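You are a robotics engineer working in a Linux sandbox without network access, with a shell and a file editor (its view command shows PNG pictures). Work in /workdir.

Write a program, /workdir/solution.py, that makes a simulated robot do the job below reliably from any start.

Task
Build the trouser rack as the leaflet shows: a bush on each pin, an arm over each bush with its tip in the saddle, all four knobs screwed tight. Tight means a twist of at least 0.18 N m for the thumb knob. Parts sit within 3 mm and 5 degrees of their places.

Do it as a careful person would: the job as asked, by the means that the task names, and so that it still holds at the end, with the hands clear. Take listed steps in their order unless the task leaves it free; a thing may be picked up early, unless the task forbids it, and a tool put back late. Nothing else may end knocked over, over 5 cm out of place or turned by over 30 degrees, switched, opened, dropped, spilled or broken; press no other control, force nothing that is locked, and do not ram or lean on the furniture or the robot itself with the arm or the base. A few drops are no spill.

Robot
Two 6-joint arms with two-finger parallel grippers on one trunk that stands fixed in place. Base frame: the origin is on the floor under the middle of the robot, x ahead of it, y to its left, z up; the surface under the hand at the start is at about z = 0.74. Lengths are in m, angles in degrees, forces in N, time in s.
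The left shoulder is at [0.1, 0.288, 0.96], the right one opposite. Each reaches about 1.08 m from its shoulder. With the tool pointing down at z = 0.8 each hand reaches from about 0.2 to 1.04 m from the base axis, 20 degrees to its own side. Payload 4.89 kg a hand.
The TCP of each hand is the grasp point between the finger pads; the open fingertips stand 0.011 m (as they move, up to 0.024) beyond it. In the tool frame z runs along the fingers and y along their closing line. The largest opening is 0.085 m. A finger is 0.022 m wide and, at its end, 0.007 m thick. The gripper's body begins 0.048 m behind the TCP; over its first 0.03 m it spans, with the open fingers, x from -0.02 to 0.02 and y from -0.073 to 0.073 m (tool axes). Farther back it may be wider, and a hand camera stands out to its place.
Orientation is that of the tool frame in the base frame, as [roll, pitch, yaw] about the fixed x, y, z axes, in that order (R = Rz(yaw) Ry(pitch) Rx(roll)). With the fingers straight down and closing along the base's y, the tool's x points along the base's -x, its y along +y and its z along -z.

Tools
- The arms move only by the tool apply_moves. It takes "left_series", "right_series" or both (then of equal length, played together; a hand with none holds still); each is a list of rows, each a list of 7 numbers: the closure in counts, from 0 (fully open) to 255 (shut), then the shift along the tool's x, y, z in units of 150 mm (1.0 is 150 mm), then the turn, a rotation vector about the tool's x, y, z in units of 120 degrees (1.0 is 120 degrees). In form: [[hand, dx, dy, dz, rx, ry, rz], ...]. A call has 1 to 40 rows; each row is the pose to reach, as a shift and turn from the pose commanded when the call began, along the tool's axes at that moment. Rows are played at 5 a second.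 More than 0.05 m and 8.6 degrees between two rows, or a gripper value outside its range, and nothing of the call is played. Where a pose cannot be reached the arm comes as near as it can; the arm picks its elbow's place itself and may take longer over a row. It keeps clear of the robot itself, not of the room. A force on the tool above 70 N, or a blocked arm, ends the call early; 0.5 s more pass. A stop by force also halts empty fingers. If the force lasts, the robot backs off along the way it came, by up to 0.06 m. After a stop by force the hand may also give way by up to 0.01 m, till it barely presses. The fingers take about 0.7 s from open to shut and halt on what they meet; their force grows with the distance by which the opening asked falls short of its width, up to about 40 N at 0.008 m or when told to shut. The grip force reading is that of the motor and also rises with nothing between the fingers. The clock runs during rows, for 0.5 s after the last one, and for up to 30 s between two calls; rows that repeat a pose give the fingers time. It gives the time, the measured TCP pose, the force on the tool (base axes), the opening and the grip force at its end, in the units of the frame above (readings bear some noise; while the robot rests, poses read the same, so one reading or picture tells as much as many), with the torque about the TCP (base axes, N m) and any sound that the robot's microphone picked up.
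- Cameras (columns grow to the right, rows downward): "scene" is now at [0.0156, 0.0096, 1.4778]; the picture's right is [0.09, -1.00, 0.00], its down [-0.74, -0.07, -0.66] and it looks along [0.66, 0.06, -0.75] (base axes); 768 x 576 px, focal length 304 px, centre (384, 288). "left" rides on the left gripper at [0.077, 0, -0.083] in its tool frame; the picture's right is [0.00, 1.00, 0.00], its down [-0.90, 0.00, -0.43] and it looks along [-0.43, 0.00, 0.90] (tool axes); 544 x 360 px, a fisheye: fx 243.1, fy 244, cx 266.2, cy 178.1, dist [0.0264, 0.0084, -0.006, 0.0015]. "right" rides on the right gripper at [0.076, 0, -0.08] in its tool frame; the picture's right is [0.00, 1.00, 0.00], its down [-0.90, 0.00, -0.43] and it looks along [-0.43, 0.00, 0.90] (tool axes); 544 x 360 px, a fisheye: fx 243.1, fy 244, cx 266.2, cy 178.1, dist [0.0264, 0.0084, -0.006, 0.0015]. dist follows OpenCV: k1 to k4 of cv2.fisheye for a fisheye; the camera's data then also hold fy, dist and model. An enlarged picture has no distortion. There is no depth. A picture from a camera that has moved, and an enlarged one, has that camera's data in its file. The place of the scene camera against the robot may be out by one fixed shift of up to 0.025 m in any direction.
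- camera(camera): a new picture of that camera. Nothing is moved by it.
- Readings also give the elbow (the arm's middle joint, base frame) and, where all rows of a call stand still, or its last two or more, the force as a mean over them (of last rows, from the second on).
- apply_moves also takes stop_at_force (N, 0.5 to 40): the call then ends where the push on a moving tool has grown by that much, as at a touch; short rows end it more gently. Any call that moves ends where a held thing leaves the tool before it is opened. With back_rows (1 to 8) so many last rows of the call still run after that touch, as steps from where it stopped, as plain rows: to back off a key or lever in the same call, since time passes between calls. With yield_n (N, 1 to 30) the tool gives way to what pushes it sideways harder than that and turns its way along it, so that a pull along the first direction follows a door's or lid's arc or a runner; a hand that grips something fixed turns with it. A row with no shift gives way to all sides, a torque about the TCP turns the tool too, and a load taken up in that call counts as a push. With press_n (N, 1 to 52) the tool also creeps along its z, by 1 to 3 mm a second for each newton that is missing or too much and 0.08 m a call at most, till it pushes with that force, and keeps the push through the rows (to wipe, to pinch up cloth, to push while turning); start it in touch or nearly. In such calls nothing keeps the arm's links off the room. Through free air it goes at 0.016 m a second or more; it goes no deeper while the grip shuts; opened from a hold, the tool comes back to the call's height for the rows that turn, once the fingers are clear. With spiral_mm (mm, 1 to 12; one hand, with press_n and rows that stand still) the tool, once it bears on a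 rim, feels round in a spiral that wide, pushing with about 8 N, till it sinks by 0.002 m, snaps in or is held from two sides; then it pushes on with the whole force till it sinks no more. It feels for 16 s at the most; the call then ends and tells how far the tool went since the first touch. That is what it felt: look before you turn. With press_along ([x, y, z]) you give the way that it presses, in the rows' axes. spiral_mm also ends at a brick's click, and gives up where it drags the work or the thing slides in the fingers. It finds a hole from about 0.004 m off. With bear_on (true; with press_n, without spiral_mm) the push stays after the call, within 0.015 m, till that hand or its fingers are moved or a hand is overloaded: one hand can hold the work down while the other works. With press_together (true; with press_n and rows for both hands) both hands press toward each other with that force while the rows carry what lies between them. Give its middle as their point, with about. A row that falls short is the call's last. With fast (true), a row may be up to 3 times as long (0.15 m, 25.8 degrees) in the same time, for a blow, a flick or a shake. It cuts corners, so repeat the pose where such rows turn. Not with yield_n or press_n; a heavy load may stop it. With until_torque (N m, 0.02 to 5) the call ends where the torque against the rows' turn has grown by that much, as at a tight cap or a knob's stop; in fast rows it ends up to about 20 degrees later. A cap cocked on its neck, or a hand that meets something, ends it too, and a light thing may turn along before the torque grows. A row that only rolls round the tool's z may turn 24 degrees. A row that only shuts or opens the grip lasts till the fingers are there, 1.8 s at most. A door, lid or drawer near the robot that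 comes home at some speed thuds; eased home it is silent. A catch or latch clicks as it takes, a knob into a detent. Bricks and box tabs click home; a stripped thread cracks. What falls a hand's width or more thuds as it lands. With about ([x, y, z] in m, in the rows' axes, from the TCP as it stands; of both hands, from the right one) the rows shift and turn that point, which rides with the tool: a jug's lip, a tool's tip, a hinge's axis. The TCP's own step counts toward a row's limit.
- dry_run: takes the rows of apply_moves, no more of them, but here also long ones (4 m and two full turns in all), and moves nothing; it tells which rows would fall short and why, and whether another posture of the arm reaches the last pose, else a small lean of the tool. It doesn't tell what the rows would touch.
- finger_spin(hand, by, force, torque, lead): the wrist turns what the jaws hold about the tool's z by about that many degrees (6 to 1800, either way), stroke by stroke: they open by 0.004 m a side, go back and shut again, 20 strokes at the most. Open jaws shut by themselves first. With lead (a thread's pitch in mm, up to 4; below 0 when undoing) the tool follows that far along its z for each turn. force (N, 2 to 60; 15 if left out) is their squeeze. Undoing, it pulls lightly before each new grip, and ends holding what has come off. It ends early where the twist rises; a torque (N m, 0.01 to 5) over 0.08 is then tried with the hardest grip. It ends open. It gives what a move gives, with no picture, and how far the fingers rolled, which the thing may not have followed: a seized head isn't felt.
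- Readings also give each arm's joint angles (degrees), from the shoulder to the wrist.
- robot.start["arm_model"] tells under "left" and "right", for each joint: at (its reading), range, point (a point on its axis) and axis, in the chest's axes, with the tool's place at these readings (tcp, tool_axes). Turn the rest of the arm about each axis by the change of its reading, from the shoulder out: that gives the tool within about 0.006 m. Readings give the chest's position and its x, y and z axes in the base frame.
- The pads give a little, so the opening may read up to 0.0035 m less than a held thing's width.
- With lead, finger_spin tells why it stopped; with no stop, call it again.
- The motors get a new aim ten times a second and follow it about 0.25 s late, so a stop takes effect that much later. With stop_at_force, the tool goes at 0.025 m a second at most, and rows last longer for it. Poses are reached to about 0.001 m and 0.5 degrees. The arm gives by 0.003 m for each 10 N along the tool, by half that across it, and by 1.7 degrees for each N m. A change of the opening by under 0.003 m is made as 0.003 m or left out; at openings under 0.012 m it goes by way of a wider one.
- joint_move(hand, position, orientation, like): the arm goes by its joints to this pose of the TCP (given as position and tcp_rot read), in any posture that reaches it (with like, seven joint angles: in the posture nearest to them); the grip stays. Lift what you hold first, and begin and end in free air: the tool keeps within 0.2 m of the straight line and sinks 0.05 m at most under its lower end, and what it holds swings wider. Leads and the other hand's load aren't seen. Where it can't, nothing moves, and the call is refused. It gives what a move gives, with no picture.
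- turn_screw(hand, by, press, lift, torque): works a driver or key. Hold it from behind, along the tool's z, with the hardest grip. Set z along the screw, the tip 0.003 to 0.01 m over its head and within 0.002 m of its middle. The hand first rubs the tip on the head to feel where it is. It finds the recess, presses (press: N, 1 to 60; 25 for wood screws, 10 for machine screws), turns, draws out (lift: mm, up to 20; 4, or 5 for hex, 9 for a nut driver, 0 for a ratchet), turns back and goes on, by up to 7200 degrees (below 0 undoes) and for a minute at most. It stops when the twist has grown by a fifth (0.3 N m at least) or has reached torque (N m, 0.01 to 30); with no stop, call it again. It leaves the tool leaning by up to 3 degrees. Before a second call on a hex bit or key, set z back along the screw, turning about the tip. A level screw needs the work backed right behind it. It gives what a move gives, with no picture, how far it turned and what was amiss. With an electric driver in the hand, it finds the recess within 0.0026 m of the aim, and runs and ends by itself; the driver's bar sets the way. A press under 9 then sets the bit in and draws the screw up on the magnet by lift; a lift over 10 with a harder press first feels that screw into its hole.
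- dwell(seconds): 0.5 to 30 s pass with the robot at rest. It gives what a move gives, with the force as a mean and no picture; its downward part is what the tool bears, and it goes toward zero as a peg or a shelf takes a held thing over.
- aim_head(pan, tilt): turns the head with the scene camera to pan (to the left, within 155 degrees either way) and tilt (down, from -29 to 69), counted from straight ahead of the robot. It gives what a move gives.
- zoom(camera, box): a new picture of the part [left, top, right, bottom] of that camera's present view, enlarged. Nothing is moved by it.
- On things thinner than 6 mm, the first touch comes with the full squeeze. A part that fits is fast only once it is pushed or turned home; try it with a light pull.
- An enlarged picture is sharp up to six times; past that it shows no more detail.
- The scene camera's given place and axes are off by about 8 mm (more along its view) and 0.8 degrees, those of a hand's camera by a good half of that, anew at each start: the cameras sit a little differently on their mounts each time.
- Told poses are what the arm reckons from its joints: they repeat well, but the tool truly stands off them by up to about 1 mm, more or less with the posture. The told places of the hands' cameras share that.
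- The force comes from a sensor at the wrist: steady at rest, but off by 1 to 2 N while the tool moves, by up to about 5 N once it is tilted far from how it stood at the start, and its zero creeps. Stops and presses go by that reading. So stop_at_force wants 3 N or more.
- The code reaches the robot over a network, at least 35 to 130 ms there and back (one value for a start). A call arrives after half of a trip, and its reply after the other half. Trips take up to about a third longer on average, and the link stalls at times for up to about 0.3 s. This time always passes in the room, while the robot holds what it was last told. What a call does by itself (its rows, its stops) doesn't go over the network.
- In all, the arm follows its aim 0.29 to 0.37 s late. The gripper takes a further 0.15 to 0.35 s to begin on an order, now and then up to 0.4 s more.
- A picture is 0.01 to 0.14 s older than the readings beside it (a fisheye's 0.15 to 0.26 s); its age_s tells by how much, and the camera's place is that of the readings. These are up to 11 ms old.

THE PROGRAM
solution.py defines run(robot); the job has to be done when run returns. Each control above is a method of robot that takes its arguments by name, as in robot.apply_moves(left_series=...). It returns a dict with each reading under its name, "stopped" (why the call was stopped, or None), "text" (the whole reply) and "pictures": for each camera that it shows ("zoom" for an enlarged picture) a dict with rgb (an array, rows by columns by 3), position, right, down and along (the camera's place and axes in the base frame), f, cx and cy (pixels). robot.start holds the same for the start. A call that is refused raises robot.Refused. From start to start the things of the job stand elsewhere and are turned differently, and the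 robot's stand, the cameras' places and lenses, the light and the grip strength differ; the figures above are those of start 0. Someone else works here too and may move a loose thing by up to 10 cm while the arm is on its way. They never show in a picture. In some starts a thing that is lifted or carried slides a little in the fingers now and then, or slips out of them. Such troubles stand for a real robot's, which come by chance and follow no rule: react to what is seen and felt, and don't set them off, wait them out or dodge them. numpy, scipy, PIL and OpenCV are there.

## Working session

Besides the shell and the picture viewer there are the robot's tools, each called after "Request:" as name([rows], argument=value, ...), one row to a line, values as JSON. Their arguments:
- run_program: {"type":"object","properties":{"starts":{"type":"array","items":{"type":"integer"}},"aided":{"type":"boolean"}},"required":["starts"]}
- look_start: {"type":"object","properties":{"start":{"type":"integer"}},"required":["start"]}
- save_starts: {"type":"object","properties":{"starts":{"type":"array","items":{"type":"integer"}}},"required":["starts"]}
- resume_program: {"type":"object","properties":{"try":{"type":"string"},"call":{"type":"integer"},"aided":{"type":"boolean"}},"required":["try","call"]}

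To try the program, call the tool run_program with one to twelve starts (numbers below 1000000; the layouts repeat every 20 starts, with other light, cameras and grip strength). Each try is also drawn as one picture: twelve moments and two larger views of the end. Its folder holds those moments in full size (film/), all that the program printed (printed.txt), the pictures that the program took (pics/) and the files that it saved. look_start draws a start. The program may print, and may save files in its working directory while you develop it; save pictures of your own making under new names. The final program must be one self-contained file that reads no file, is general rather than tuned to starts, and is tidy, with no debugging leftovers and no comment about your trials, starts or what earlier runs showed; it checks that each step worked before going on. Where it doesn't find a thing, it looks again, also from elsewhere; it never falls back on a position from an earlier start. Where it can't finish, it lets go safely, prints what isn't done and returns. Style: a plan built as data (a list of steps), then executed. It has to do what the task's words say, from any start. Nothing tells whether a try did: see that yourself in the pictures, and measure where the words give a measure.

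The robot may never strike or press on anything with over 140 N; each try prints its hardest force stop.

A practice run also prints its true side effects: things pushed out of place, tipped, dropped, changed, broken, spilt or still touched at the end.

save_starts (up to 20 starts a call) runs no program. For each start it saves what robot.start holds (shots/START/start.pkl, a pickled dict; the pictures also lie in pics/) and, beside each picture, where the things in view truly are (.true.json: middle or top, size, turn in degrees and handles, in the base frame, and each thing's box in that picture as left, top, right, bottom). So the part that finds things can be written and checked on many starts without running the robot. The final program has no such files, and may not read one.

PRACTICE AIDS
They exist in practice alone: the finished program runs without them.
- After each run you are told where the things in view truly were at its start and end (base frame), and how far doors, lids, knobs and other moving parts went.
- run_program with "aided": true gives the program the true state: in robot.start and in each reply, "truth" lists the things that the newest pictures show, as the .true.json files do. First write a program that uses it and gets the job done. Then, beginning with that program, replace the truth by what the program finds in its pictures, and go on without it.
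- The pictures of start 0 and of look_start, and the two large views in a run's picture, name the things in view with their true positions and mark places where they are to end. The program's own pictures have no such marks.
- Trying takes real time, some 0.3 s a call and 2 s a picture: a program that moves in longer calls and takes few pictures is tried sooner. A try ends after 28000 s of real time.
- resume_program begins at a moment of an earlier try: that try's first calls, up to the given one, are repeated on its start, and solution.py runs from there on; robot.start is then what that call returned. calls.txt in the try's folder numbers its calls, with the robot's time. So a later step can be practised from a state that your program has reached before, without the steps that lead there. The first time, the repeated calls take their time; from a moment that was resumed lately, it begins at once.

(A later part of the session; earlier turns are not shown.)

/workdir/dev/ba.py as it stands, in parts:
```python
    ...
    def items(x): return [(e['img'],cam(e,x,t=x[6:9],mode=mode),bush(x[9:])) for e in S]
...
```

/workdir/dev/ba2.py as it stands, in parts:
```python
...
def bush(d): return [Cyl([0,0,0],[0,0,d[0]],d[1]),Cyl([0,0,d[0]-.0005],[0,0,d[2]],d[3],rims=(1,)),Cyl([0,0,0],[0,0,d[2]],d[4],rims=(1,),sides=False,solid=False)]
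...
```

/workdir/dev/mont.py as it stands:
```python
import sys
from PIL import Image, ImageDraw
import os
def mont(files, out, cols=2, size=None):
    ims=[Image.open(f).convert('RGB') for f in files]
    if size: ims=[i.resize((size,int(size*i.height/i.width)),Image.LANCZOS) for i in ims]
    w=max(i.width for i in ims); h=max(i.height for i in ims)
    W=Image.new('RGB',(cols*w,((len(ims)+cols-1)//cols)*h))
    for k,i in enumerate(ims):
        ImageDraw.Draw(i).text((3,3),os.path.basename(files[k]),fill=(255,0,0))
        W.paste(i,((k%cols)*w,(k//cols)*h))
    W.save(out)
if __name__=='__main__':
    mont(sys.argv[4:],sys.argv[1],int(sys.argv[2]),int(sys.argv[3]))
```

Request:
resume_program(try="009_start0", call=93, aided=true)

```text
start 0: the program ran to its end; ended at 131 s after 8 calls; force stops 0; side effects: none; picture: runs/010_start0/film.png
truly, at the start (base frame, m): rack frame middle [0.682, 0.115, 0.775], turned -89.0 degrees; nylon bush middle [0.497, 0.368, 0.752], turned -112.0 degrees; trouser arm middle [0.676, 0.43, 0.762], turned -89.0 degrees; nylon bush middle [0.632, 0.364, 0.756], turned -89.0 degrees; trouser arm middle [0.675, 0.495, 0.762], turned -89.0 degrees; nylon bush middle [0.623, -0.321, 0.756], turned -20.0 degrees; trouser arm middle [0.689, -0.2, 0.762], turned -89.0 degrees; nylon bush middle [0.643, -0.136, 0.756], turned -89.0 degrees; trouser arm middle [0.69, -0.265, 0.762], turned -89.0 degrees; thumb knob middle [0.734, 0.386, 0.756], turned 156.0 degrees; thumb knob middle [0.831, 0.379, 0.756], turned 43.0 degrees; thumb knob middle [0.689, -0.143, 0.756], turned 122.0 degrees; thumb knob middle [0.765, -0.148, 0.756], turned -4.0 degrees; cream work board middle [0.682, 0.115, 0.748],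 turned -89.0 degrees
truly, at the end (base frame, m): rack frame middle [0.683, 0.115, 0.775], turned -89.0 degrees; nylon bush middle [0.497, 0.368, 0.752], turned -112.0 degrees; trouser arm middle [0.677, 0.25, 0.791], turned -89.0 degrees; nylon bush middle [0.811, 0.253, 0.786], turned -94.0 degrees; trouser arm middle [0.675, 0.495, 0.762], turned -89.0 degrees; nylon bush middle [0.623, -0.321, 0.756], turned -20.0 degrees; trouser arm middle [0.689, -0.2, 0.762], turned -89.0 degrees; nylon bush middle [0.643, -0.136, 0.756], turned -89.0 degrees; trouser arm middle [0.69, -0.265, 0.762], turned -89.0 degrees; thumb knob middle [0.734, 0.386, 0.756], turned 156.0 degrees; thumb knob middle [0.831, 0.379, 0.756], turned 43.0 degrees; thumb knob middle [0.689, -0.143, 0.756], turned 122.0 degrees; thumb knob middle [0.765, -0.148, 0.756], turned -4.0 degrees; cream work board middle [0.683, 0.115, 0.748], turned -89.0 degrees
[{'name': 'rack frame', 'centre': [0.683, 0.115, 0.775], 'size': [0.412, 0.3, 0.054], 'yaw': -89.0, 'tilt': 0, 'foot_top_z': [0.748, 0.802]}, {'name': 'nylon bush', 'centre': [0.497, 0.368, 0.752], 'size': [0.022, 0.022, 0.017], 'yaw': -112.0, 'tilt': 28, 'foot_top_z': [0.738, 0.766]}, {'name': 'trouser arm', 'centre': [0.677, 0.25, 0.791], 'size': [0.025, 0.296, 0.014], 'yaw': -89.0, 'tilt': 4, 'foot_top_z': [0.78, 0.802]}, {'name': 'nylon bush', 'centre': [0.811, 0.253, 0.786], 'size': [0.022, 0.022, 0.017], 'yaw': -94.0, 'tilt': 0, 'foot_top_z': [0.778, 0.795]}, {'name': 'trouser arm', 'centre': [0.675, 0.495, 0.762], 'size': [0.025, 0.296, 0.014], 'yaw': -89.0, 'tilt': 0, 'foot_top_z': [0.755, 0.769]}, {'name': 'nylon bush', 'centre': [0.623, -0.321, 0.756], 'size': [0.022, 0.022, 0.017], 'yaw': -20.0, 'tilt': 0, 'foot_top_z': [0.748, 0.765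]}, {'name': 'trouser arm', 'centre': [0.689, -0.2, 0.762], 'size': [0.025, 0.296, 0.014], 'yaw': -89.0, 'tilt': 0, 'foot_top_z': [0.755, 0.769]}, {'name': 'nylon bush', 'centre': [0.643, -0.136, 0.756], 'size': [0.022, 0.022, 0.017], 'yaw': -89.0, 'tilt': 0, 'foot_top_z': [0.748, 0.765]}, {'name': 'trouser arm', 'centre': [0.69, -0.265, 0.762], 'size': [0.025, 0.296, 0.014], 'yaw': -89.0, 'tilt': 0, 'foot_top_z': [0.755, 0.769]}, {'name': 'thumb knob', 'centre': [0.734, 0.386, 0.756], 'size': [0.028, 0.028, 0.017], 'yaw': 156.0, 'tilt': 0, 'foot_top_z': [0.748, 0.765]}, {'name': 'thumb knob', 'centre': [0.831, 0.379, 0.756], 'size': [0.028, 0.028, 0.017], 'yaw': 43.0, 'tilt': 0, 'foot_top_z': [0.748, 0.765]}, {'name': 'thumb knob', 'centre': [0.689, -0.143, 0.756], 'size': [0.028, 0.028, 0.017], 'yaw': 122.0, 'tilt': 0, 'foot_top_z': [0.748, 0.765]}, {'name': 'thumb knob', 'centre': [0.765, -0.148, 0.756], 'size': [0.028, 0.028, 0.017], 'yaw': -4.0, 'tilt': 0, 'foot_top_z': [0.748, 0.765]}, {'name': 'cream work board', 'centre': [0.683, 0.115, 0.748], 'size': [0.88, 0.34, 0.016], 'yaw': -89.0, 'tilt': 0, 'foot_top_z': [0.74, 0.756]}]
```

```bash
cd /workdir; python3 dev/mont.py /tmp/m.png 4 400 runs/010_start0/pics/*zoom.png runs/009_start0/pics/*zoom.png
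```

```text
(no output)
```

View /tmp/m.png

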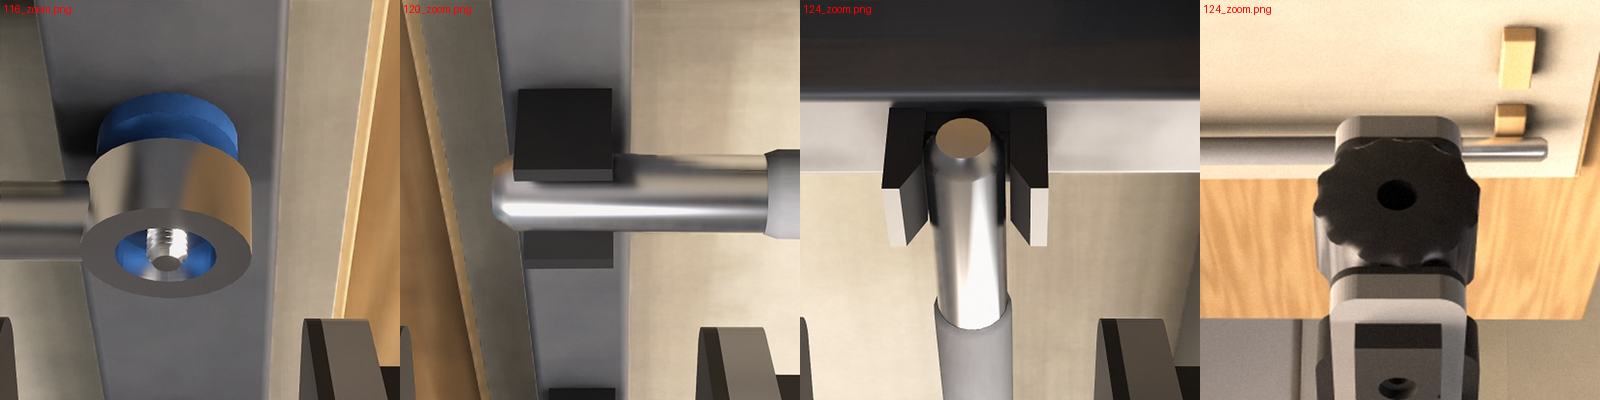

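```bash
cd /workdir
mkdir -p dev/src; cat > dev/src/00_head.py <<'EOF'
"""Builds the trouser rack in the leaflet's order: four bushes, four arms, four knobs.

Every part is found by fitting a solid model of it to the edges in the hand cameras' pictures.
Lengths are in m, angles in degrees, poses are 4 x 4 matrices.
"""
import itertools

import cv2
import numpy as np
from scipy.spatial.transform import Rotation

MM = 0.001
X, Y, Z = np.eye(3)


class Failed(Exception):
    """A step did not work out."""


EOF
cat > dev/src/10_pose.py <<'EOF'
# ---------------------------------------------------------------------------------------- poses

def unit(v):
    return v / np.maximum(np.linalg.norm(v, axis=-1, keepdims=True), 1e-12)


def wrap(degrees):
    return (degrees + 180.0) % 360.0 - 180.0


def shift(*v):
    pose = np.eye(4)
    pose[:3, 3] = np.ravel(v)
    return pose


def turn(axis, degrees=1.0):
    pose = np.eye(4)
    pose[:3, :3] = cv2.Rodrigues(np.radians(degrees) * np.asarray(axis, float))[0]
    return pose


def inverse(pose):
    return np.linalg.inv(pose)


def place(pose, points):
    return np.asarray(points, float) @ pose[:3, :3].T + pose[:3, 3]


def origin(pose):
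    return pose[:3, 3].copy()


def turn_about(point, rotation):
    return shift(point) @ rotation @ shift(-np.asarray(point))


def angle_between(a, b):
    return np.degrees(np.arctan2(np.linalg.norm(np.cross(a, b)), np.dot(a, b)))


def swing(a, b):
    """The rotation vector of the shortest turn from direction a to direction b."""
    return unit(np.cross(a, b)) * angle_between(a, b)


def heading(v):
    return np.degrees(np.arctan2(v[1], v[0]))


def distance(a, b):
    return float(np.linalg.norm(np.subtract(a, b)))


def tool_pose(point, yaw=0.0, lean=(0.0, 0.0, 0.0)):
    """The tool pointing down, turned by yaw and then leant by a level rotation vector."""
    return shift(point) @ turn(lean) @ turn(Z, yaw) @ turn(Y, 180)


def yaw_and_lean(tool):
    lean = swing(Z, -tool[:3, 2])
    return heading(-(turn(-lean) @ tool)[:3, 0]), lean


EOF
cat > dev/src/50_hand.py <<'EOF'
# ---------------------------------------------------------------------------------------- hands

SHOULDER = np.array([0.06, 0.42, 0.96])     # where the left arm's first two axes cross
ARM_SPAN, ARM_OFFSET, WRIST_LINK, WRIST_TO_TCP = 0.812, 0.133, 0.1, 0.242
TWIST_LIMIT = 172.0
SHUT = 255


def counts(gap):
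    return float(np.interp(gap, [0.0, 0.0133, 0.0285, 0.0525, 0.085], [SHUT, 215, 170, 100, 0]))


class Hand:
    """One arm with its gripper and camera."""

    def __init__(self, robot, side):
        self.robot, self.side = robot, side
        self.sign = 1 if side == "left" else -1
        self.reply = robot.start
        self.lens = robot.start["pictures"][side]
        self.mount = inverse(self.pose) @ told_pose(self.lens)
        self.aim, self.samples = self.pose, 1
        self.grip = 0

    def reading(self, name):
        return np.array(self.reply[f"{self.side}_{name}"], float)

    @property
    def pose(self):
        pose = shift(self.reading("position"))
        pose[:3, :3] = Rotation.from_euler("xyz", self.reading("tcp_rot"), degrees=True).as_matrix()
        return pose

    @property
    def gap(self):
        return float(self.reading("finger_gap"))

    def posture(self, tool):
        """The reach left to spare and the last joint's twist with the tool at this pose."""
        wrist = place(tool, -WRIST_TO_TCP * Z) - SHOULDER * [1, self.sign, 1]
        aside = np.degrees(np.arcsin(min(1.0, ARM_OFFSET / np.hypot(*wrist[:2]))))
        across = turn(Z, heading(wrist) + self.sign * aside)[:3, 1]
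        link = unit(np.cross(tool[:3, 2], across))
        spare = ARM_SPAN - np.linalg.norm(wrist - (wrist @ across) * across - WRIST_LINK * link)
        return spare, heading(-link @ tool[:3, :2])

    def reaches(self, tool):
        spare, twist = self.posture(tool)
        return spare > 0 and abs(twist) <= TWIST_LIMIT

    def path(self, start, goal, step):
        """Poses from start to goal, with the wrist turning the way that its range allows."""
        (yaw, lean), (end_yaw, end_lean) = yaw_and_lean(start), yaw_and_lean(goal)
        twist = self.posture(goal)[1] - self.posture(start)[1]
        sweep = twist + wrap(end_yaw - yaw - twist)
        way = origin(goal) - origin(start)
        n = int(max(np.linalg.norm(way) / step, (abs(sweep) + distance(lean, end_lean)) / 8)) + 1
        return [tool_pose(origin(start) + k * way, yaw + k * sweep, lean + k * (end_lean - lean))
                for k in np.arange(1, n + 1) / n]

    def play(self, rows, **options):
        """Plays (closure, pose) rows and tells why they were stopped, if they were."""
        for first in range(0, len(rows), 40):
            series, back = [], inverse(self.aim)
            for self.grip, goal in rows[first:first + 40]:
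                step = back @ goal
                spin = Rotation.from_matrix(step[:3, :3]).as_rotvec(degrees=True)
                series.append(np.r_[self.grip, origin(step) / 0.15, spin / 120].round(6).tolist())
            self.reply = self.robot.apply_moves(**{f"{self.side}_series": series}, **options)
            self.track(goal)
            if self.reply["stopped"]:
                return self.reply["stopped"]
        return None

    def track(self, goal):
        """Keeps the commanded pose, from which rows count, in step with the noisy readings."""
        error = inverse(goal) @ self.pose
        astray = self.reply["stopped"] or np.linalg.norm(origin(error)) > 3 * MM
        self.samples = 1 if astray else min(self.samples + 1, 5)
        spin = Rotation.from_matrix(error[:3, :3]).as_rotvec(degrees=True)
        self.aim = goal @ shift(origin(error) / self.samples) @ turn(spin / self.samples)

    def move(self, *goals, step=0.04, rest=0, gap=None):
        """Goes through free air by way of these poses."""
        grip = self.grip if gap is None else counts(gap)
        poses = [pose for a, b in zip((self.aim,) + goals, goals) for pose in self.path(a, b, step)]
        stopped = self.play([(grip, pose) for pose in poses + poses[-1:] * rest])
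        if stopped or distance(origin(self.pose), origin(goals[-1])) > 8 * MM:
            raise Failed(f"the {self.side} hand did not get to its place ({stopped or 'it fell short'})")

    def feel(self, goal, force):
        """Goes slowly toward the goal and tells whether it met something on the way."""
        poses = self.path(self.aim, goal, 4 * MM)
        return bool(self.play([(self.grip, pose) for pose in poses], stop_at_force=force))

    def set_gap(self, gap):
        self.play([(counts(gap), self.aim)])

    def zoom(self, box):
        picture = self.robot.zoom(camera=self.side, box=[int(v) for v in box])["pictures"]["zoom"]
        return Shot(picture, self.pose @ self.mount, self.pose, self.gap)

    def look(self, point, radius):
        """An enlarged picture of what lies within this radius of the point."""
        return self.zoom(Shot(self.lens, self.pose @ self.mount).box_round(point, radius))

    def look_round(self):
        picture = self.robot.camera(camera=self.side)["pictures"][self.side]
        return Shot(picture, self.pose @ self.mount, self.pose, self.gap)


EOF
cat > dev/shot0.py <<'EOF'
def told_pose(picture):
    pose = shift(picture["position"])
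    axes = np.column_stack([picture[name] for name in ("right", "down", "along")])
    pose[:3, :3] = Rotation.from_matrix(axes).as_matrix()
    return pose
class Shot:
    def __init__(self, picture, camera, tool=None, gap=None):
        self.picture, self.camera, self.tool, self.gap = picture, camera, tool, gap
    def project(self, points):
        v=place(inverse(self.camera),points); p=self.picture
        if 'dist' in p:
            r=np.hypot(v[...,0],v[...,1]); a=np.arctan2(r,v[...,2]); k=a*np.polyval(np.r_[p['dist'][::-1],1],a*a)/r
        else: k=1/v[...,2]
        return v[...,:2]*k[...,None]*p['f']+[p['cx'],p['cy']]
    def box_round(self, point, radius):
        h,w=self.picture['rgb'].shape[:2]
        half=min(self.picture['f']*radius/distance(point,origin(self.camera)),h/2); c=np.clip(self.project(np.array([point]))[0],half,[w-half,h-half])
        return np.r_[c-half,c+half]
EOF
cat > dev/collect.py <<'EOF'
import pickle
def run(robot):
    LOG=[]; T={}
    def note(r):
        for t in r.get('truth',[]):
            if 'size' in t and not any(n==t['name'] and distance(c,t['centre'])<0.01 for n,c in T): T[(t['name'],tuple(t['centre']))]=t
    def log(tag,h,s,t=None):
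        p=dict(s.picture); p['rgb']=cv2.imencode('.png',p['rgb'])[1]
        LOG.append(dict(tag=tag,side=h.side if h else None,picture=p,tool=s.tool,gap=s.gap,thing=t,truth=h.reply['truth'] if h else None))
    note(robot.start)
    H=[Hand(robot,s) for s in ('left','right')]
    park=lambda h:h.move(tool_pose([0.45,0.5*h.sign,1.02]),gap=0.085)
    for h in H: park(h)
    fr=[t for t in T.values() if t['name']=='rack frame'][0]; fy=fr['yaw']+90
    F=shift(*fr['centre'][:2],0.748)@turn(Z,fy)
    sc=robot.camera(camera='scene')['pictures']['scene']; sc=Shot(sc,told_pose(sc)); log('scene',None,sc)
    for y in (0,):
        b=sc.project(place(F,[[x,y+dy,0] for x in(-.22,.22) for dy in(-.52,.52)])); b=np.clip(np.r_[b.min(0),b.max(0)],0,[768,576,768,576])
        r=robot.zoom(camera='scene',box=[int(v) for v in b]); note(r); p=r['pictures']['zoom']; log('scenez',None,Shot(p,told_pose(p)))
    WIDE=[110,0,422,290]
    def go(h,P,yaw=0,gap=None):
        g=tool_pose(P,yaw)
        while h.posture(g)[0]<0.003: g=shift(-.005,0,0)@g
        h.move(g,rest=2,gap=gap)
    for h in H:
        s=h.sign
        for yaw in (0,70,-70):
            go(h,place(F,[-0.02,0.02*s,0.17]),yaw); log('calhi',h,h.zoom(WIDE))
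        go(h,place(F,[-0.06,0.0,0.09]),fy); log('fing',h,h.zoom([130,170,402,330]))
        h.move(h.aim,gap=0.0285,rest=5); log('fing',h,h.look(place(h.pose,[0,0,0.01]),0.035))
        for x in (-0.083,0.077):
            go(h,place(F,[x,0.33*s,0.24]),gap=0.085); log('survey',h,h.zoom([100,0,432,240])); log('surveyraw',h,h.look_round())
        for k,t in sorted(T.items()):
            c=np.array(t['centre']); c[2]=0.748
            if place(inverse(F),c)[1]*s<0: continue
            if t['name'] in('nylon bush','thumb knob'):
                gap=0.03 if 'bush' in t['name'] else 0.042
                for d,yaw in (([.015,.045,.09],0),([.015,-.045,.09],0),([0,0,.07],60*s)):
                    go(h,c+d,yaw,gap); log(t['name'].split()[1],h,h.look(c+[0,0,.008],0.035),t)
            if t['name']=='trouser arm':
                a=turn(Z,t['yaw']+90)[:3,0]; e=c+0.1355*a; yaw=(t['yaw']+180)%180-90; b=turn(Z,yaw)[:3,0]
                go(h,c+[0,0,.17],yaw,0.085); log('armwide',h,h.zoom([130,0,402,272]),t)
                for d in ([.0,.045,.09],[.0,-.045,.09]):
                    go(h,e+d+[0,0,0.04*(place(inverse(F),e)[0]>0.18)],yaw,0.085); log('eye',h,h.look(e-0.015*a+[0,0,.01],0.045),t)
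        for y in (0.135,0.045):
            go(h,place(F,[0.147,(y+0.045)*s,0.104]),fy,0.028); log('pinwide',h,h.zoom([130,10,402,282])); log('pin',h,h.look(place(F,[.132,y*s,.042]),0.035),y*s)
        note(h.reply); h.move(shift(0,0,0.1)@h.aim); park(h)
    pickle.dump(dict(log=LOG,things=list(T.values())),open('data.pkl','wb'))
EOF
cat dev/src/00_head.py dev/src/10_pose.py dev/shot0.py dev/src/50_hand.py dev/collect.py > solution.py
python3 - <<'EOF'
import pickle
exec(open('/workdir/solution.py').read())
class R: start=pickle.load(open('/workdir/shots/0/start.pkl','rb'))
for s in ('left','right'):
    h=Hand(R,s); print(h.posture(h.pose),yaw_and_lean(h.pose),h.posture(tool_pose([.815,.073,.85],60)),yaw_and_lean(tool_pose([0,0,0],100,[10,20,0])))
EOF
```

```text
(np.float64(0.24554075023574218), np.float64(-16.764081941755805)) (np.float64(7.016709298534876e-15), array([-8.59299058e-19, -1.05233784e-34,  0.00000000e+00])) (np.float64(0.07979310831931652), np.float64(75.47309241764522)) (np.float64(100.0), array([10., 20., -0.]))
(np.float64(0.2175699853593127), np.float64(-19.378529366788882)) (np.float64(-7.016709298534875e-15), array([ 1.0000000e-01, -1.2246468e-17,  0.0000000e+00])) (np.float64(0.009229621392704557), np.float64(35.338230415939464)) (np.float64(100.0), array([10., 20., -0.]))
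```

Request:
run_program(starts=[4], aided=true)

```text
start 4: the program ran to its end; ended at 165 s after 124 calls; force stops 0; side effects: none; picture: runs/011_start4/film.png
truly, at the start (base frame, m): rack frame middle [0.625, -0.04, 0.775], turned -90.0 degrees; nylon bush middle [0.483, 0.227, 0.756], turned 102.0 degrees; trouser arm middle [0.625, 0.275, 0.762], turned -90.0 degrees; nylon bush middle [0.533, 0.195, 0.756], turned -66.0 degrees; trouser arm middle [0.695, 0.396, 0.755], turned -101.0 degrees; nylon bush middle [0.627, -0.459, 0.756], turned 166.0 degrees; trouser arm middle [0.625, -0.355, 0.762], turned -90.0 degrees; nylon bush middle [0.605, -0.314, 0.756], turned -155.0 degrees; trouser arm middle [0.625, -0.42, 0.762], turned -90.0 degrees; thumb knob middle [0.718, 0.228, 0.756], turned 51.0 degrees; thumb knob middle [0.801, 0.197, 0.754], turned 101.0 degrees; thumb knob middle [0.581, -0.487, 0.754], turned -46.0 degrees; thumb knob middle [0.747, -0.305, 0.756], turned 86.0 degrees; rack leaflet middle [0.942, -0.473, 0.873], turned -99.0 degrees; cream work board middle [0.625, -0.04, 0.748], turned -90.0 degrees
truly, at the end (base frame, m): rack frame middle [0.625, -0.04, 0.775], turned -90.0 degrees; nylon bush middle [0.483, 0.227, 0.756], turned 102.0 degrees; trouser arm middle [0.625, 0.275, 0.762], turned -90.0 degrees; nylon bush middle [0.533, 0.195, 0.756], turned -66.0 degrees; trouser arm middle [0.695, 0.396, 0.755], turned -101.0 degrees; nylon bush middle [0.627, -0.459, 0.756], turned 166.0 degrees; trouser arm middle [0.625, -0.355, 0.762], turned -90.0 degrees; nylon bush middle [0.605, -0.314, 0.756], turned -155.0 degrees; trouser arm middle [0.625, -0.42, 0.762], turned -90.0 degrees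; thumb knob middle [0.665, 0.196, 0.756], turned 44.0 degrees; thumb knob middle [0.801, 0.197, 0.754], turned 101.0 degrees; thumb knob middle [0.581, -0.487, 0.754], turned -46.0 degrees; thumb knob middle [0.747, -0.305, 0.756], turned 86.0 degrees
```

```bash
ls -la /workdir/runs/011*/
```

```text
total 22768
drwxr-xr-x  4 agent agent     4096 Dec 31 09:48 .
drwxr-xr-x 12 agent agent     4096 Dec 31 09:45 ..
-rw-r--r--  1 agent agent     2354 Jan  1  1970 calls.txt
-rw-r--r--  1 agent agent 21708388 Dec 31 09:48 data.pkl
drwxr-xr-x  2 agent agent     4096 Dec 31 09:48 film
-rw-r--r--  1 agent agent  1571126 Jan  1  1970 film.png
drwxr-xr-x  2 agent agent     4096 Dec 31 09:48 pics
-rw-r--r--  1 agent agent        0 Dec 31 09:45 printed.txt
-rw-r--r--  1 agent agent    11097 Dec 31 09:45 solution.py
```

Request:
run_program(starts=[1,5,7,8,9,13,14,17], aided=true)

```text
start 1: the program ran to its end; ended at 151 s after 124 calls; force stops 0; side effects: none; picture: runs/012_start1/film.png
truly, at the start (base frame, m): rack frame middle [0.532, -0.035, 0.775], turned -90.0 degrees; nylon bush middle [0.488, 0.404, 0.756], turned -5.0 degrees; trouser arm middle [0.53, 0.28, 0.762], turned -90.0 degrees; nylon bush middle [0.486, 0.215, 0.756], turned -90.0 degrees; trouser arm middle [0.53, 0.345, 0.762], turned -90.0 degrees; nylon bush middle [0.446, -0.285, 0.756], turned -94.0 degrees; trouser arm middle [0.533, -0.35, 0.762], turned -90.0 degrees; nylon bush middle [0.436, -0.459, 0.756], turned -63.0 degrees; trouser arm middle [0.533, -0.415, 0.762], turned -90.0 degrees; thumb knob middle [0.708, 0.205, 0.754], turned 21.0 degrees; thumb knob middle [0.636, 0.216, 0.756], turned -90.0 degrees; thumb knob middle [0.568, -0.285, 0.756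], turned -90.0 degrees; thumb knob middle [0.678, -0.279, 0.756], turned -176.0 degrees; cream work board middle [0.532, -0.035, 0.748], turned -90.0 degrees; olive lounge shorts middle [0.849, 0.184, 0.77], its own corners (two of the hem, then the upper outer ends) [[0.898, 0.176, 0.741], [0.894, 0.287, 0.741], [0.778, 0.309, 0.744], [0.752, 0.168, 0.743]], the middle of its top edge [0.826, 0.266, 0.741], 19% lying open; rack leaflet middle [0.888, -0.477, 0.873], turned -94.0 degrees
truly, at the end (base frame, m): rack frame middle [0.532, -0.035, 0.775], turned -90.0 degrees; nylon bush middle [0.488, 0.404, 0.756], turned -5.0 degrees; trouser arm middle [0.53, 0.28, 0.762], turned -90.0 degrees; nylon bush middle [0.486, 0.215, 0.756], turned -90.0 degrees; trouser arm middle [0.53, 0.345, 0.762], turned -90.0 degrees; nylon bush middle [0.446, -0.285, 0.756], turned -94.0 degrees; trouser arm middle [0.533, -0.35, 0.762], turned -90.0 degrees; nylon bush middle [0.436, -0.459, 0.756], turned -63.0 degrees; trouser arm middle [0.533, -0.415, 0.762], turned -90.0 degrees; thumb knob middle [0.708, 0.205, 0.754], turned 21.0 degrees; thumb knob middle [0.636, 0.216, 0.756], turned -90.0 degrees; thumb knob middle [0.568, -0.285, 0.756], turned -90.0 degrees; thumb knob middle [0.678, -0.279, 0.756], turned -176.0 degrees

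start 5: the program ran to its end; ended at 147 s after 124 calls; force stops 0; side effects: none; picture: runs/012_start5/film.png
truly, at the start (base frame, m): rack frame middle [0.525, -0.04, 0.775], turned -90.0 degrees; nylon bush middle [0.437, 0.379, 0.756], turned -103.0 degrees; trouser arm middle [0.525, 0.275, 0.762], turned -90.0 degrees; nylon bush middle [0.438, 0.323, 0.756], turned 124.0 degrees; trouser arm middle [0.615, 0.387, 0.755], turned 80.0 degrees; nylon bush middle [0.452, -0.464, 0.756], turned -69.0 degrees; trouser arm middle [0.525, -0.355, 0.762], turned -90.0 degrees; nylon bush middle [0.547, -0.309, 0.756], turned -136.0 degrees; trouser arm middle [0.525, -0.42, 0.762], turned -90.0 degrees; thumb knob middle [0.532, 0.229, 0.756], turned -50.0 degrees; thumb knob middle [0.63, 0.21, 0.756], turned -90.0 degrees; thumb knob middle [0.565, -0.464, 0.756], turned 109.0 degrees; thumb knob middle [0.622, -0.307, 0.756], turned 27.0 degrees; rack leaflet middle [0.853, -0.451, 0.873], turned -90.0 degrees; cream work board middle [0.525, -0.04, 0.748], turned -90.0 degrees; white lounge t-shirt middle [0.838, -0.132, 0.784], its own corners (two of the hem, then the upper outer ends) [[0.932, -0.124, 0.743], [0.828, -0.15, 0.742], [0.919, -0.003, 0.752], [0.907, -0.192, 0.741]], the middle of its top edge [0.728, -0.1, 0.745], 12% lying open
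truly, at the end (base frame, m): rack frame middle [0.525, -0.04, 0.775], turned -90.0 degrees; nylon bush middle [0.437, 0.379, 0.756], turned -103.0 degrees; trouser arm middle [0.525, 0.275, 0.762], turned -90.0 degrees; nylon bush middle [0.438, 0.323, 0.756], turned 124.0 degrees; trouser arm middle [0.615, 0.387, 0.755], turned 80.0 degrees; nylon bush middle [0.452, -0.464, 0.756], turned -69.0 degrees; trouser arm middle [0.525, -0.355, 0.762], turned -90.0 degrees; nylon bush middle [0.547, -0.309, 0.756], turned -136.0 degrees; trouser arm middle [0.525, -0.42, 0.762], turned -90.0 degrees; thumb knob middle [0.532, 0.229, 0.756], turned -50.0 degrees; thumb knob middle [0.63, 0.21, 0.756], turned -90.0 degrees; thumb knob middle [0.565, -0.464, 0.756], turned 109.0 degrees; thumb knob middle [0.622, -0.307, 0.756], turned 27.0 degrees; rack leaflet middle [0.853, -0.451, 0.873], turned -90.0 degrees

start 7: the program ran to its end; ended at 155 s after 124 calls; force stops 0; side effects: none; picture: runs/012_start7/film.png
truly, at the start (base frame, m): rack frame middle [0.625, 0.01, 0.775], turned -90.0 degrees; nylon bush middle [0.446, 0.225, 0.752], turned -149.0 degrees; trouser arm middle [0.625, 0.325, 0.762], turned -90.0 degrees; nylon bush middle [0.446, 0.171, 0.752], turned 155.0 degrees; trouser arm middle [0.658, 0.458, 0.753], turned -110.0 degrees; nylon bush middle [0.446, -0.071, 0.752], turned -164.0 degrees; trouser arm middle [0.625, -0.305, 0.762], turned -90.0 degrees; nylon bush middle [0.446, -0.233, 0.753], turned -78.0 degrees; trouser arm middle [0.625, -0.37, 0.762], turned -90.0 degrees; thumb knob middle [0.66, 0.26, 0.756], turned -90.0 degrees; thumb knob middle [0.73, 0.26, 0.756], turned -90.0 degrees; thumb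 knob middle [0.561, -0.44, 0.753], turned -137.0 degrees; thumb knob middle [0.792, -0.261, 0.756], turned 159.0 degrees; cream work board middle [0.625, 0.01, 0.748], turned -90.0 degrees
truly, at the end (base frame, m): rack frame middle [0.625, 0.01, 0.775], turned -90.0 degrees; nylon bush middle [0.446, 0.225, 0.752], turned -149.0 degrees; trouser arm middle [0.625, 0.325, 0.762], turned -90.0 degrees; nylon bush middle [0.446, 0.171, 0.752], turned 155.0 degrees; trouser arm middle [0.658, 0.458, 0.753], turned -110.0 degrees; nylon bush middle [0.446, -0.071, 0.752], turned -164.0 degrees; trouser arm middle [0.625, -0.305, 0.762], turned -90.0 degrees; nylon bush middle [0.446, -0.233, 0.753], turned -78.0 degrees; trouser arm middle [0.625, -0.37, 0.762], turned -90.0 degrees; thumb knob middle [0.66, 0.26, 0.756], turned -90.0 degrees; thumb knob middle [0.73, 0.26, 0.756], turned -90.0 degrees; thumb knob middle [0.561, -0.44, 0.753], turned -137.0 degrees; thumb knob middle [0.792, -0.261, 0.756], turned 159.0 degrees

start 8: the program ran to its end; ended at 153 s after 124 calls; force stops 0; side effects: none; picture: runs/012_start8/film.png
truly, at the start (base frame, m): rack frame middle [0.675, 0.01, 0.775], turned -90.0 degrees; nylon bush middle [0.56, 0.26, 0.756], turned -90.0 degrees; trouser arm middle [0.675, 0.325, 0.762], turned -90.0 degrees; nylon bush middle [0.608, 0.267, 0.756], turned -30.0 degrees; trouser arm middle [0.713, 0.412, 0.759], turned -94.0 degrees; nylon bush middle [0.56, -0.24, 0.756], turned -90.0 degrees; trouser arm middle [0.675, -0.305, 0.762], turned -90.0 degrees; nylon bush middle [0.657, -0.427, 0.756], turned -167.0 degrees; trouser arm middle [0.675, -0.37, 0.762], turned -90.0 degrees; thumb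 knob middle [0.775, 0.265, 0.756], turned 161.0 degrees; thumb knob middle [0.837, 0.267, 0.756], turned -23.0 degrees; thumb knob middle [0.717, -0.435, 0.754], turned 13.0 degrees; thumb knob middle [0.839, -0.244, 0.756], turned 78.0 degrees; rack leaflet middle [1.047, -0.416, 0.873], turned -74.0 degrees; cream work board middle [0.675, 0.01, 0.748], turned -90.0 degrees
truly, at the end (base frame, m): rack frame middle [0.675, 0.01, 0.775], turned -90.0 degrees; nylon bush middle [0.56, 0.26, 0.756], turned -90.0 degrees; trouser arm middle [0.675, 0.325, 0.762], turned -90.0 degrees; nylon bush middle [0.608, 0.267, 0.756], turned -30.0 degrees; trouser arm middle [0.713, 0.412, 0.759], turned -94.0 degrees; nylon bush middle [0.56, -0.24, 0.756], turned -90.0 degrees; trouser arm middle [0.675, -0.305, 0.762], turned -90.0 degrees; nylon bush middle [0.657, -0.427, 0.756], turned -167.0 degrees; trouser arm middle [0.675, -0.37, 0.762], turned -90.0 degrees; thumb knob middle [0.775, 0.265, 0.756], turned 161.0 degrees; thumb knob middle [0.837, 0.267, 0.756], turned -23.0 degrees; thumb knob middle [0.717, -0.435, 0.754], turned 13.0 degrees; thumb knob middle [0.839, -0.244, 0.756], turned 78.0 degrees

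start 9: the program ran to its end; ended at 151 s after 124 calls; force stops 0; side effects: none; picture: runs/012_start9/film.png
truly, at the start (base frame, m): rack frame middle [0.642, -0.073, 0.775], turned -83.0 degrees; nylon bush middle [0.465, 0.187, 0.756], turned 26.0 degrees; trouser arm middle [0.619, 0.244, 0.762], turned -89.0 degrees; nylon bush middle [0.594, 0.174, 0.756], turned 130.0 degrees; trouser arm middle [0.618, 0.309, 0.762], turned -89.0 degrees; nylon bush middle [0.518, -0.324, 0.756], turned -89.0 degrees; trouser arm middle [0.634, -0.386, 0.762], turned -89.0 degrees; nylon bush middle [0.645, -0.499, 0.756], turned -78.0 degrees; trouser arm middle [0.636, -0.451, 0.762], turned -89.0 degrees; thumb knob middle [0.776, 0.204, 0.756], turned -106.0 degrees; thumb knob middle [0.653, 0.187, 0.756], turned 111.0 degrees; thumb knob middle [0.668, -0.32, 0.756], turned -89.0 degrees; thumb knob middle [0.738, -0.318, 0.756], turned -89.0 degrees; cream work board middle [0.627, -0.071, 0.748], turned -89.0 degrees
truly, at the end (base frame, m): rack frame middle [0.642, -0.073, 0.775], turned -83.0 degrees; nylon bush middle [0.465, 0.187, 0.756], turned 26.0 degrees; trouser arm middle [0.619, 0.244, 0.762], turned -89.0 degrees; nylon bush middle [0.594, 0.174, 0.756], turned 130.0 degrees; trouser arm middle [0.618, 0.309, 0.762], turned -89.0 degrees; nylon bush middle [0.518, -0.324, 0.756], turned -89.0 degrees; trouser arm middle [0.634, -0.386, 0.762], turned -89.0 degrees; nylon bush middle [0.645, -0.499, 0.756], turned -78.0 degrees; trouser arm middle [0.636, -0.451, 0.762], turned -89.0 degrees; thumb knob middle [0.776, 0.204, 0.756], turned -106.0 degrees; thumb knob middle [0.653, 0.187, 0.756], turned 111.0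 degrees; thumb knob middle [0.668, -0.32, 0.756], turned -89.0 degrees; thumb knob middle [0.738, -0.318, 0.756], turned -89.0 degrees

start 13: the program ran to its end; ended at 160 s after 124 calls; force stops 0; side effects: none; picture: runs/012_start13/film.png
truly, at the start (base frame, m): rack frame middle [0.625, 0.06, 0.775], turned -90.0 degrees; nylon bush middle [0.446, 0.224, 0.753], turned -4.0 degrees; trouser arm middle [0.625, 0.375, 0.762], turned -90.0 degrees; nylon bush middle [0.591, 0.309, 0.756], turned -157.0 degrees; trouser arm middle [0.657, 0.488, 0.755], turned -80.0 degrees; nylon bush middle [0.583, -0.372, 0.756], turned 65.0 degrees; trouser arm middle [0.668, -0.253, 0.76], turned 90.0 degrees; nylon bush middle [0.568, -0.183, 0.756], turned -117.0 degrees; trouser arm middle [0.625, -0.32, 0.762], turned -90.0 degrees; thumb knob middle [0.638, 0.32, 0.756], turned 66.0 degrees; thumb knob middle [0.73, 0.31, 0.756], turned -90.0 degrees; thumb knob middle [0.624, -0.19, 0.756], turned -165.0 degrees; thumb knob middle [0.726, -0.21, 0.756], turned -15.0 degrees; cream work board middle [0.625, 0.06, 0.748], turned -90.0 degrees; rack leaflet middle [1.007, -0.349, 0.873], turned -89.0 degrees; white lounge t-shirt middle [0.938, -0.033, 0.784], its own corners (two of the hem, then the upper outer ends) [[1.032, -0.025, 0.743], [0.928, -0.051, 0.742], [1.019, 0.096, 0.752], [1.007, -0.092, 0.741]], the middle of its top edge [0.828, -0.001, 0.745], 12% lying open
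truly, at the end (base frame, m): rack frame middle [0.625, 0.06, 0.775], turned -90.0 degrees; nylon bush middle [0.446, 0.224, 0.753], turned -4.0 degrees; trouser arm middle [0.625, 0.375, 0.762], turned -90.0 degrees; nylon bush middle [0.591, 0.309, 0.756], turned -157.0 degrees; trouser arm middle [0.657, 0.488, 0.755], turned -80.0 degrees; nylon bush middle [0.583, -0.372, 0.756], turned 65.0 degrees; trouser arm middle [0.668, -0.253, 0.76], turned 90.0 degrees; nylon bush middle [0.568, -0.183, 0.756], turned -117.0 degrees; trouser arm middle [0.625, -0.32, 0.762], turned -90.0 degrees; thumb knob middle [0.638, 0.32, 0.756], turned 66.0 degrees; thumb knob middle [0.73, 0.31, 0.756], turned -90.0 degrees; thumb knob middle [0.624, -0.19, 0.756], turned -165.0 degrees; thumb knob middle [0.726, -0.21, 0.756], turned -15.0 degrees

start 14: the program ran to its end; ended at 155 s after 124 calls; force stops 0; side effects: none; picture: runs/012_start14/film.png
truly, at the start (base frame, m): rack frame middle [0.632, -0.014, 0.775], turned -89.0 degrees; nylon bush middle [0.484, 0.232, 0.756], turned -64.0 degrees; trouser arm middle [0.624, 0.301, 0.762], turned -89.0 degrees; nylon bush middle [0.608, 0.255, 0.756], turned 122.0 degrees; trouser arm middle [0.622, 0.366, 0.762], turned -89.0 degrees; nylon bush middle [0.523, -0.266, 0.756], turned -89.0 degrees; trouser arm middle [0.64, -0.329, 0.762], turned -89.0 degrees; nylon bush middle [0.593, -0.265, 0.756], turned -89.0 degrees; trouser arm middle [0.67, -0.458, 0.754], turned -69.0 degrees; thumb knob middle [0.661, 0.237, 0.756], turned -89.0 degrees; thumb knob middle [0.778, 0.24, 0.756], turned -134.0 degrees; thumb knob middle [0.638, -0.255, 0.756], turned 46.0 degrees; thumb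 knob middle [0.789, -0.281, 0.756], turned -70.0 degrees; cream work board middle [0.632, -0.014, 0.748], turned -89.0 degrees; olive lounge shorts middle [0.949, 0.184, 0.77], its own corners (two of the hem, then the upper outer ends) [[0.998, 0.176, 0.741], [0.994, 0.287, 0.741], [0.878, 0.309, 0.744], [0.852, 0.168, 0.743]], the middle of its top edge [0.926, 0.266, 0.741], 19% lying open
truly, at the end (base frame, m): rack frame middle [0.632, -0.014, 0.775], turned -89.0 degrees; nylon bush middle [0.484, 0.232, 0.756], turned -64.0 degrees; trouser arm middle [0.624, 0.301, 0.762], turned -89.0 degrees; nylon bush middle [0.536, 0.231, 0.756], turned 125.0 degrees; trouser arm middle [0.622, 0.366, 0.762], turned -89.0 degrees; nylon bush middle [0.523, -0.266, 0.756], turned -89.0 degrees; trouser arm middle [0.64, -0.329, 0.762], turned -89.0 degrees; nylon bush middle [0.593, -0.265, 0.756], turned -89.0 degrees; trouser arm middle [0.67, -0.458, 0.754], turned -69.0 degrees; thumb knob middle [0.661, 0.237, 0.756], turned -89.0 degrees; thumb knob middle [0.778, 0.24, 0.756], turned -134.0 degrees; thumb knob middle [0.638, -0.255, 0.756], turned 46.0 degrees; thumb knob middle [0.789, -0.281, 0.756], turned -70.0 degrees

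start 17: the program ran to its end; ended at 153 s after 124 calls; force stops 0; side effects: none; picture: runs/012_start17/film.png
truly, at the start (base frame, m): rack frame middle [0.679, -0.052, 0.775], turned -89.0 degrees; nylon bush middle [0.599, 0.395, 0.753], turned 162.0 degrees; trouser arm middle [0.673, 0.263, 0.762], turned -89.0 degrees; nylon bush middle [0.565, 0.211, 0.756], turned 102.0 degrees; trouser arm middle [0.672, 0.328, 0.762], turned -89.0 degrees; nylon bush middle [0.504, -0.234, 0.753], turned -78.0 degrees; trouser arm middle [0.685, -0.367, 0.762], turned -89.0 degrees; nylon bush middle [0.548, -0.321, 0.756], turned -165.0 degrees; trouser arm middle [0.678, -0.465, 0.755], turned -66.0 degrees; thumb knob middle [0.838, 0.22, 0.756], turned -12.0 degrees; thumb knob middle [0.681, 0.189, 0.756], turned 34.0 degrees; thumb knob middle [0.695, -0.311, 0.756], turned -6.0 degrees; thumb knob middle [0.753, -0.314, 0.756], turned 174.0 degrees; olive lounge shorts middle [0.999, 0.184, 0.77], its own corners (two of the hem, then the upper outer ends) [[1.048, 0.176, 0.741], [1.044, 0.287, 0.741], [0.928, 0.309, 0.744], [0.902, 0.168, 0.743]], the middle of its top edge [0.976, 0.266, 0.741], 19% lying open; cream work board middle [0.679, -0.052, 0.748], turned -89.0 degrees
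truly, at the end (base frame, m): rack frame middle [0.679, -0.052, 0.775], turned -89.0 degrees; nylon bush middle [0.599, 0.395, 0.753], turned 162.0 degrees; trouser arm middle [0.673, 0.263, 0.762], turned -89.0 degrees; nylon bush middle [0.565, 0.211, 0.756], turned 102.0 degrees; trouser arm middle [0.672, 0.328, 0.762], turned -89.0 degrees; nylon bush middle [0.504, -0.234, 0.753], turned -78.0 degrees; trouser arm middle [0.685, -0.367, 0.762], turned -89.0 degrees; nylon bush middle [0.548, -0.321, 0.756], turned -165.0 degrees; trouser arm middle [0.678, -0.465, 0.755], turned -66.0 degrees; thumb knob middle [0.838, 0.22, 0.756], turned -12.0 degrees; thumb knob middle [0.681, 0.189, 0.756], turned 34.0 degrees; thumb knob middle [0.695, -0.311, 0.756], turned -6.0 degrees; thumb knob middle [0.753, -0.314, 0.756], turned 174.0 degrees
```

```bash
ls /workdir/runs/*/data.pkl
```

```text
/workdir/runs/011_start4/data.pkl
/workdir/runs/012_start1/data.pkl
/workdir/runs/012_start13/data.pkl
/workdir/runs/012_start14/data.pkl
/workdir/runs/012_start17/data.pkl
/workdir/runs/012_start5/data.pkl
/workdir/runs/012_start7/data.pkl
/workdir/runs/012_start8/data.pkl
/workdir/runs/012_start9/data.pkl
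```

```bash
cd /workdir
cat > dev/data.py <<'EOF'
import glob,pickle,cv2,numpy as np
np.set_printoptions(precision=2,suppress=True,linewidth=200)
def load(starts=None):
    for f in sorted(glob.glob('/workdir/runs/01[12]_*/data.pkl')):
        s=int(f.split('start')[1].split('/')[0])
        if starts and s not in starts: continue
        d=pickle.load(open(f,'rb'))
        for e in d['log']: e['picture']['rgb']=cv2.imdecode(e['picture']['rgb'],1)
        yield s,d
def tile(ims,out='/tmp/m.png',cols=3,size=None):
    if size: ims=[cv2.resize(i,(size,int(size*i.shape[0]/i.shape[1])),interpolation=cv2.INTER_AREA) for i in ims]
    h=max(i.shape[0] for i in ims); w=max(i.shape[1] for i in ims); cols=min(cols,len(ims))
    W=np.zeros((h*((len(ims)+cols-1)//cols),w*cols,3),np.uint8)
    for k,i in enumerate(ims): W[k//cols*h:k//cols*h+i.shape[0],k%cols*w:k%cols*w+i.shape[1]]=i if i.ndim==3 else i[...,None]
    cv2.imwrite(out,W[...,::-1])
EOF
cd dev; python3 -c "
from data import *
rows=[]
for s,d in load():
    g=lambda t:[e for e in d['log'] if e['tag']==t]
    kn=sorted(g('knob'),key=lambda e:-e['thing']['tilt']); ey=sorted(g('eye'),key=lambda e:-e['thing']['tilt'])
    rows.append([e['picture']['rgb'] for e in (g('calhi')[0],g('survey')[1],kn[0],kn[2],ey[0],g('pin')[0],g('pinwide')[3])])
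tile([r[k] for k in range(7) for r in rows],cols=9,size=215)
"
```

```text
(no output)
```

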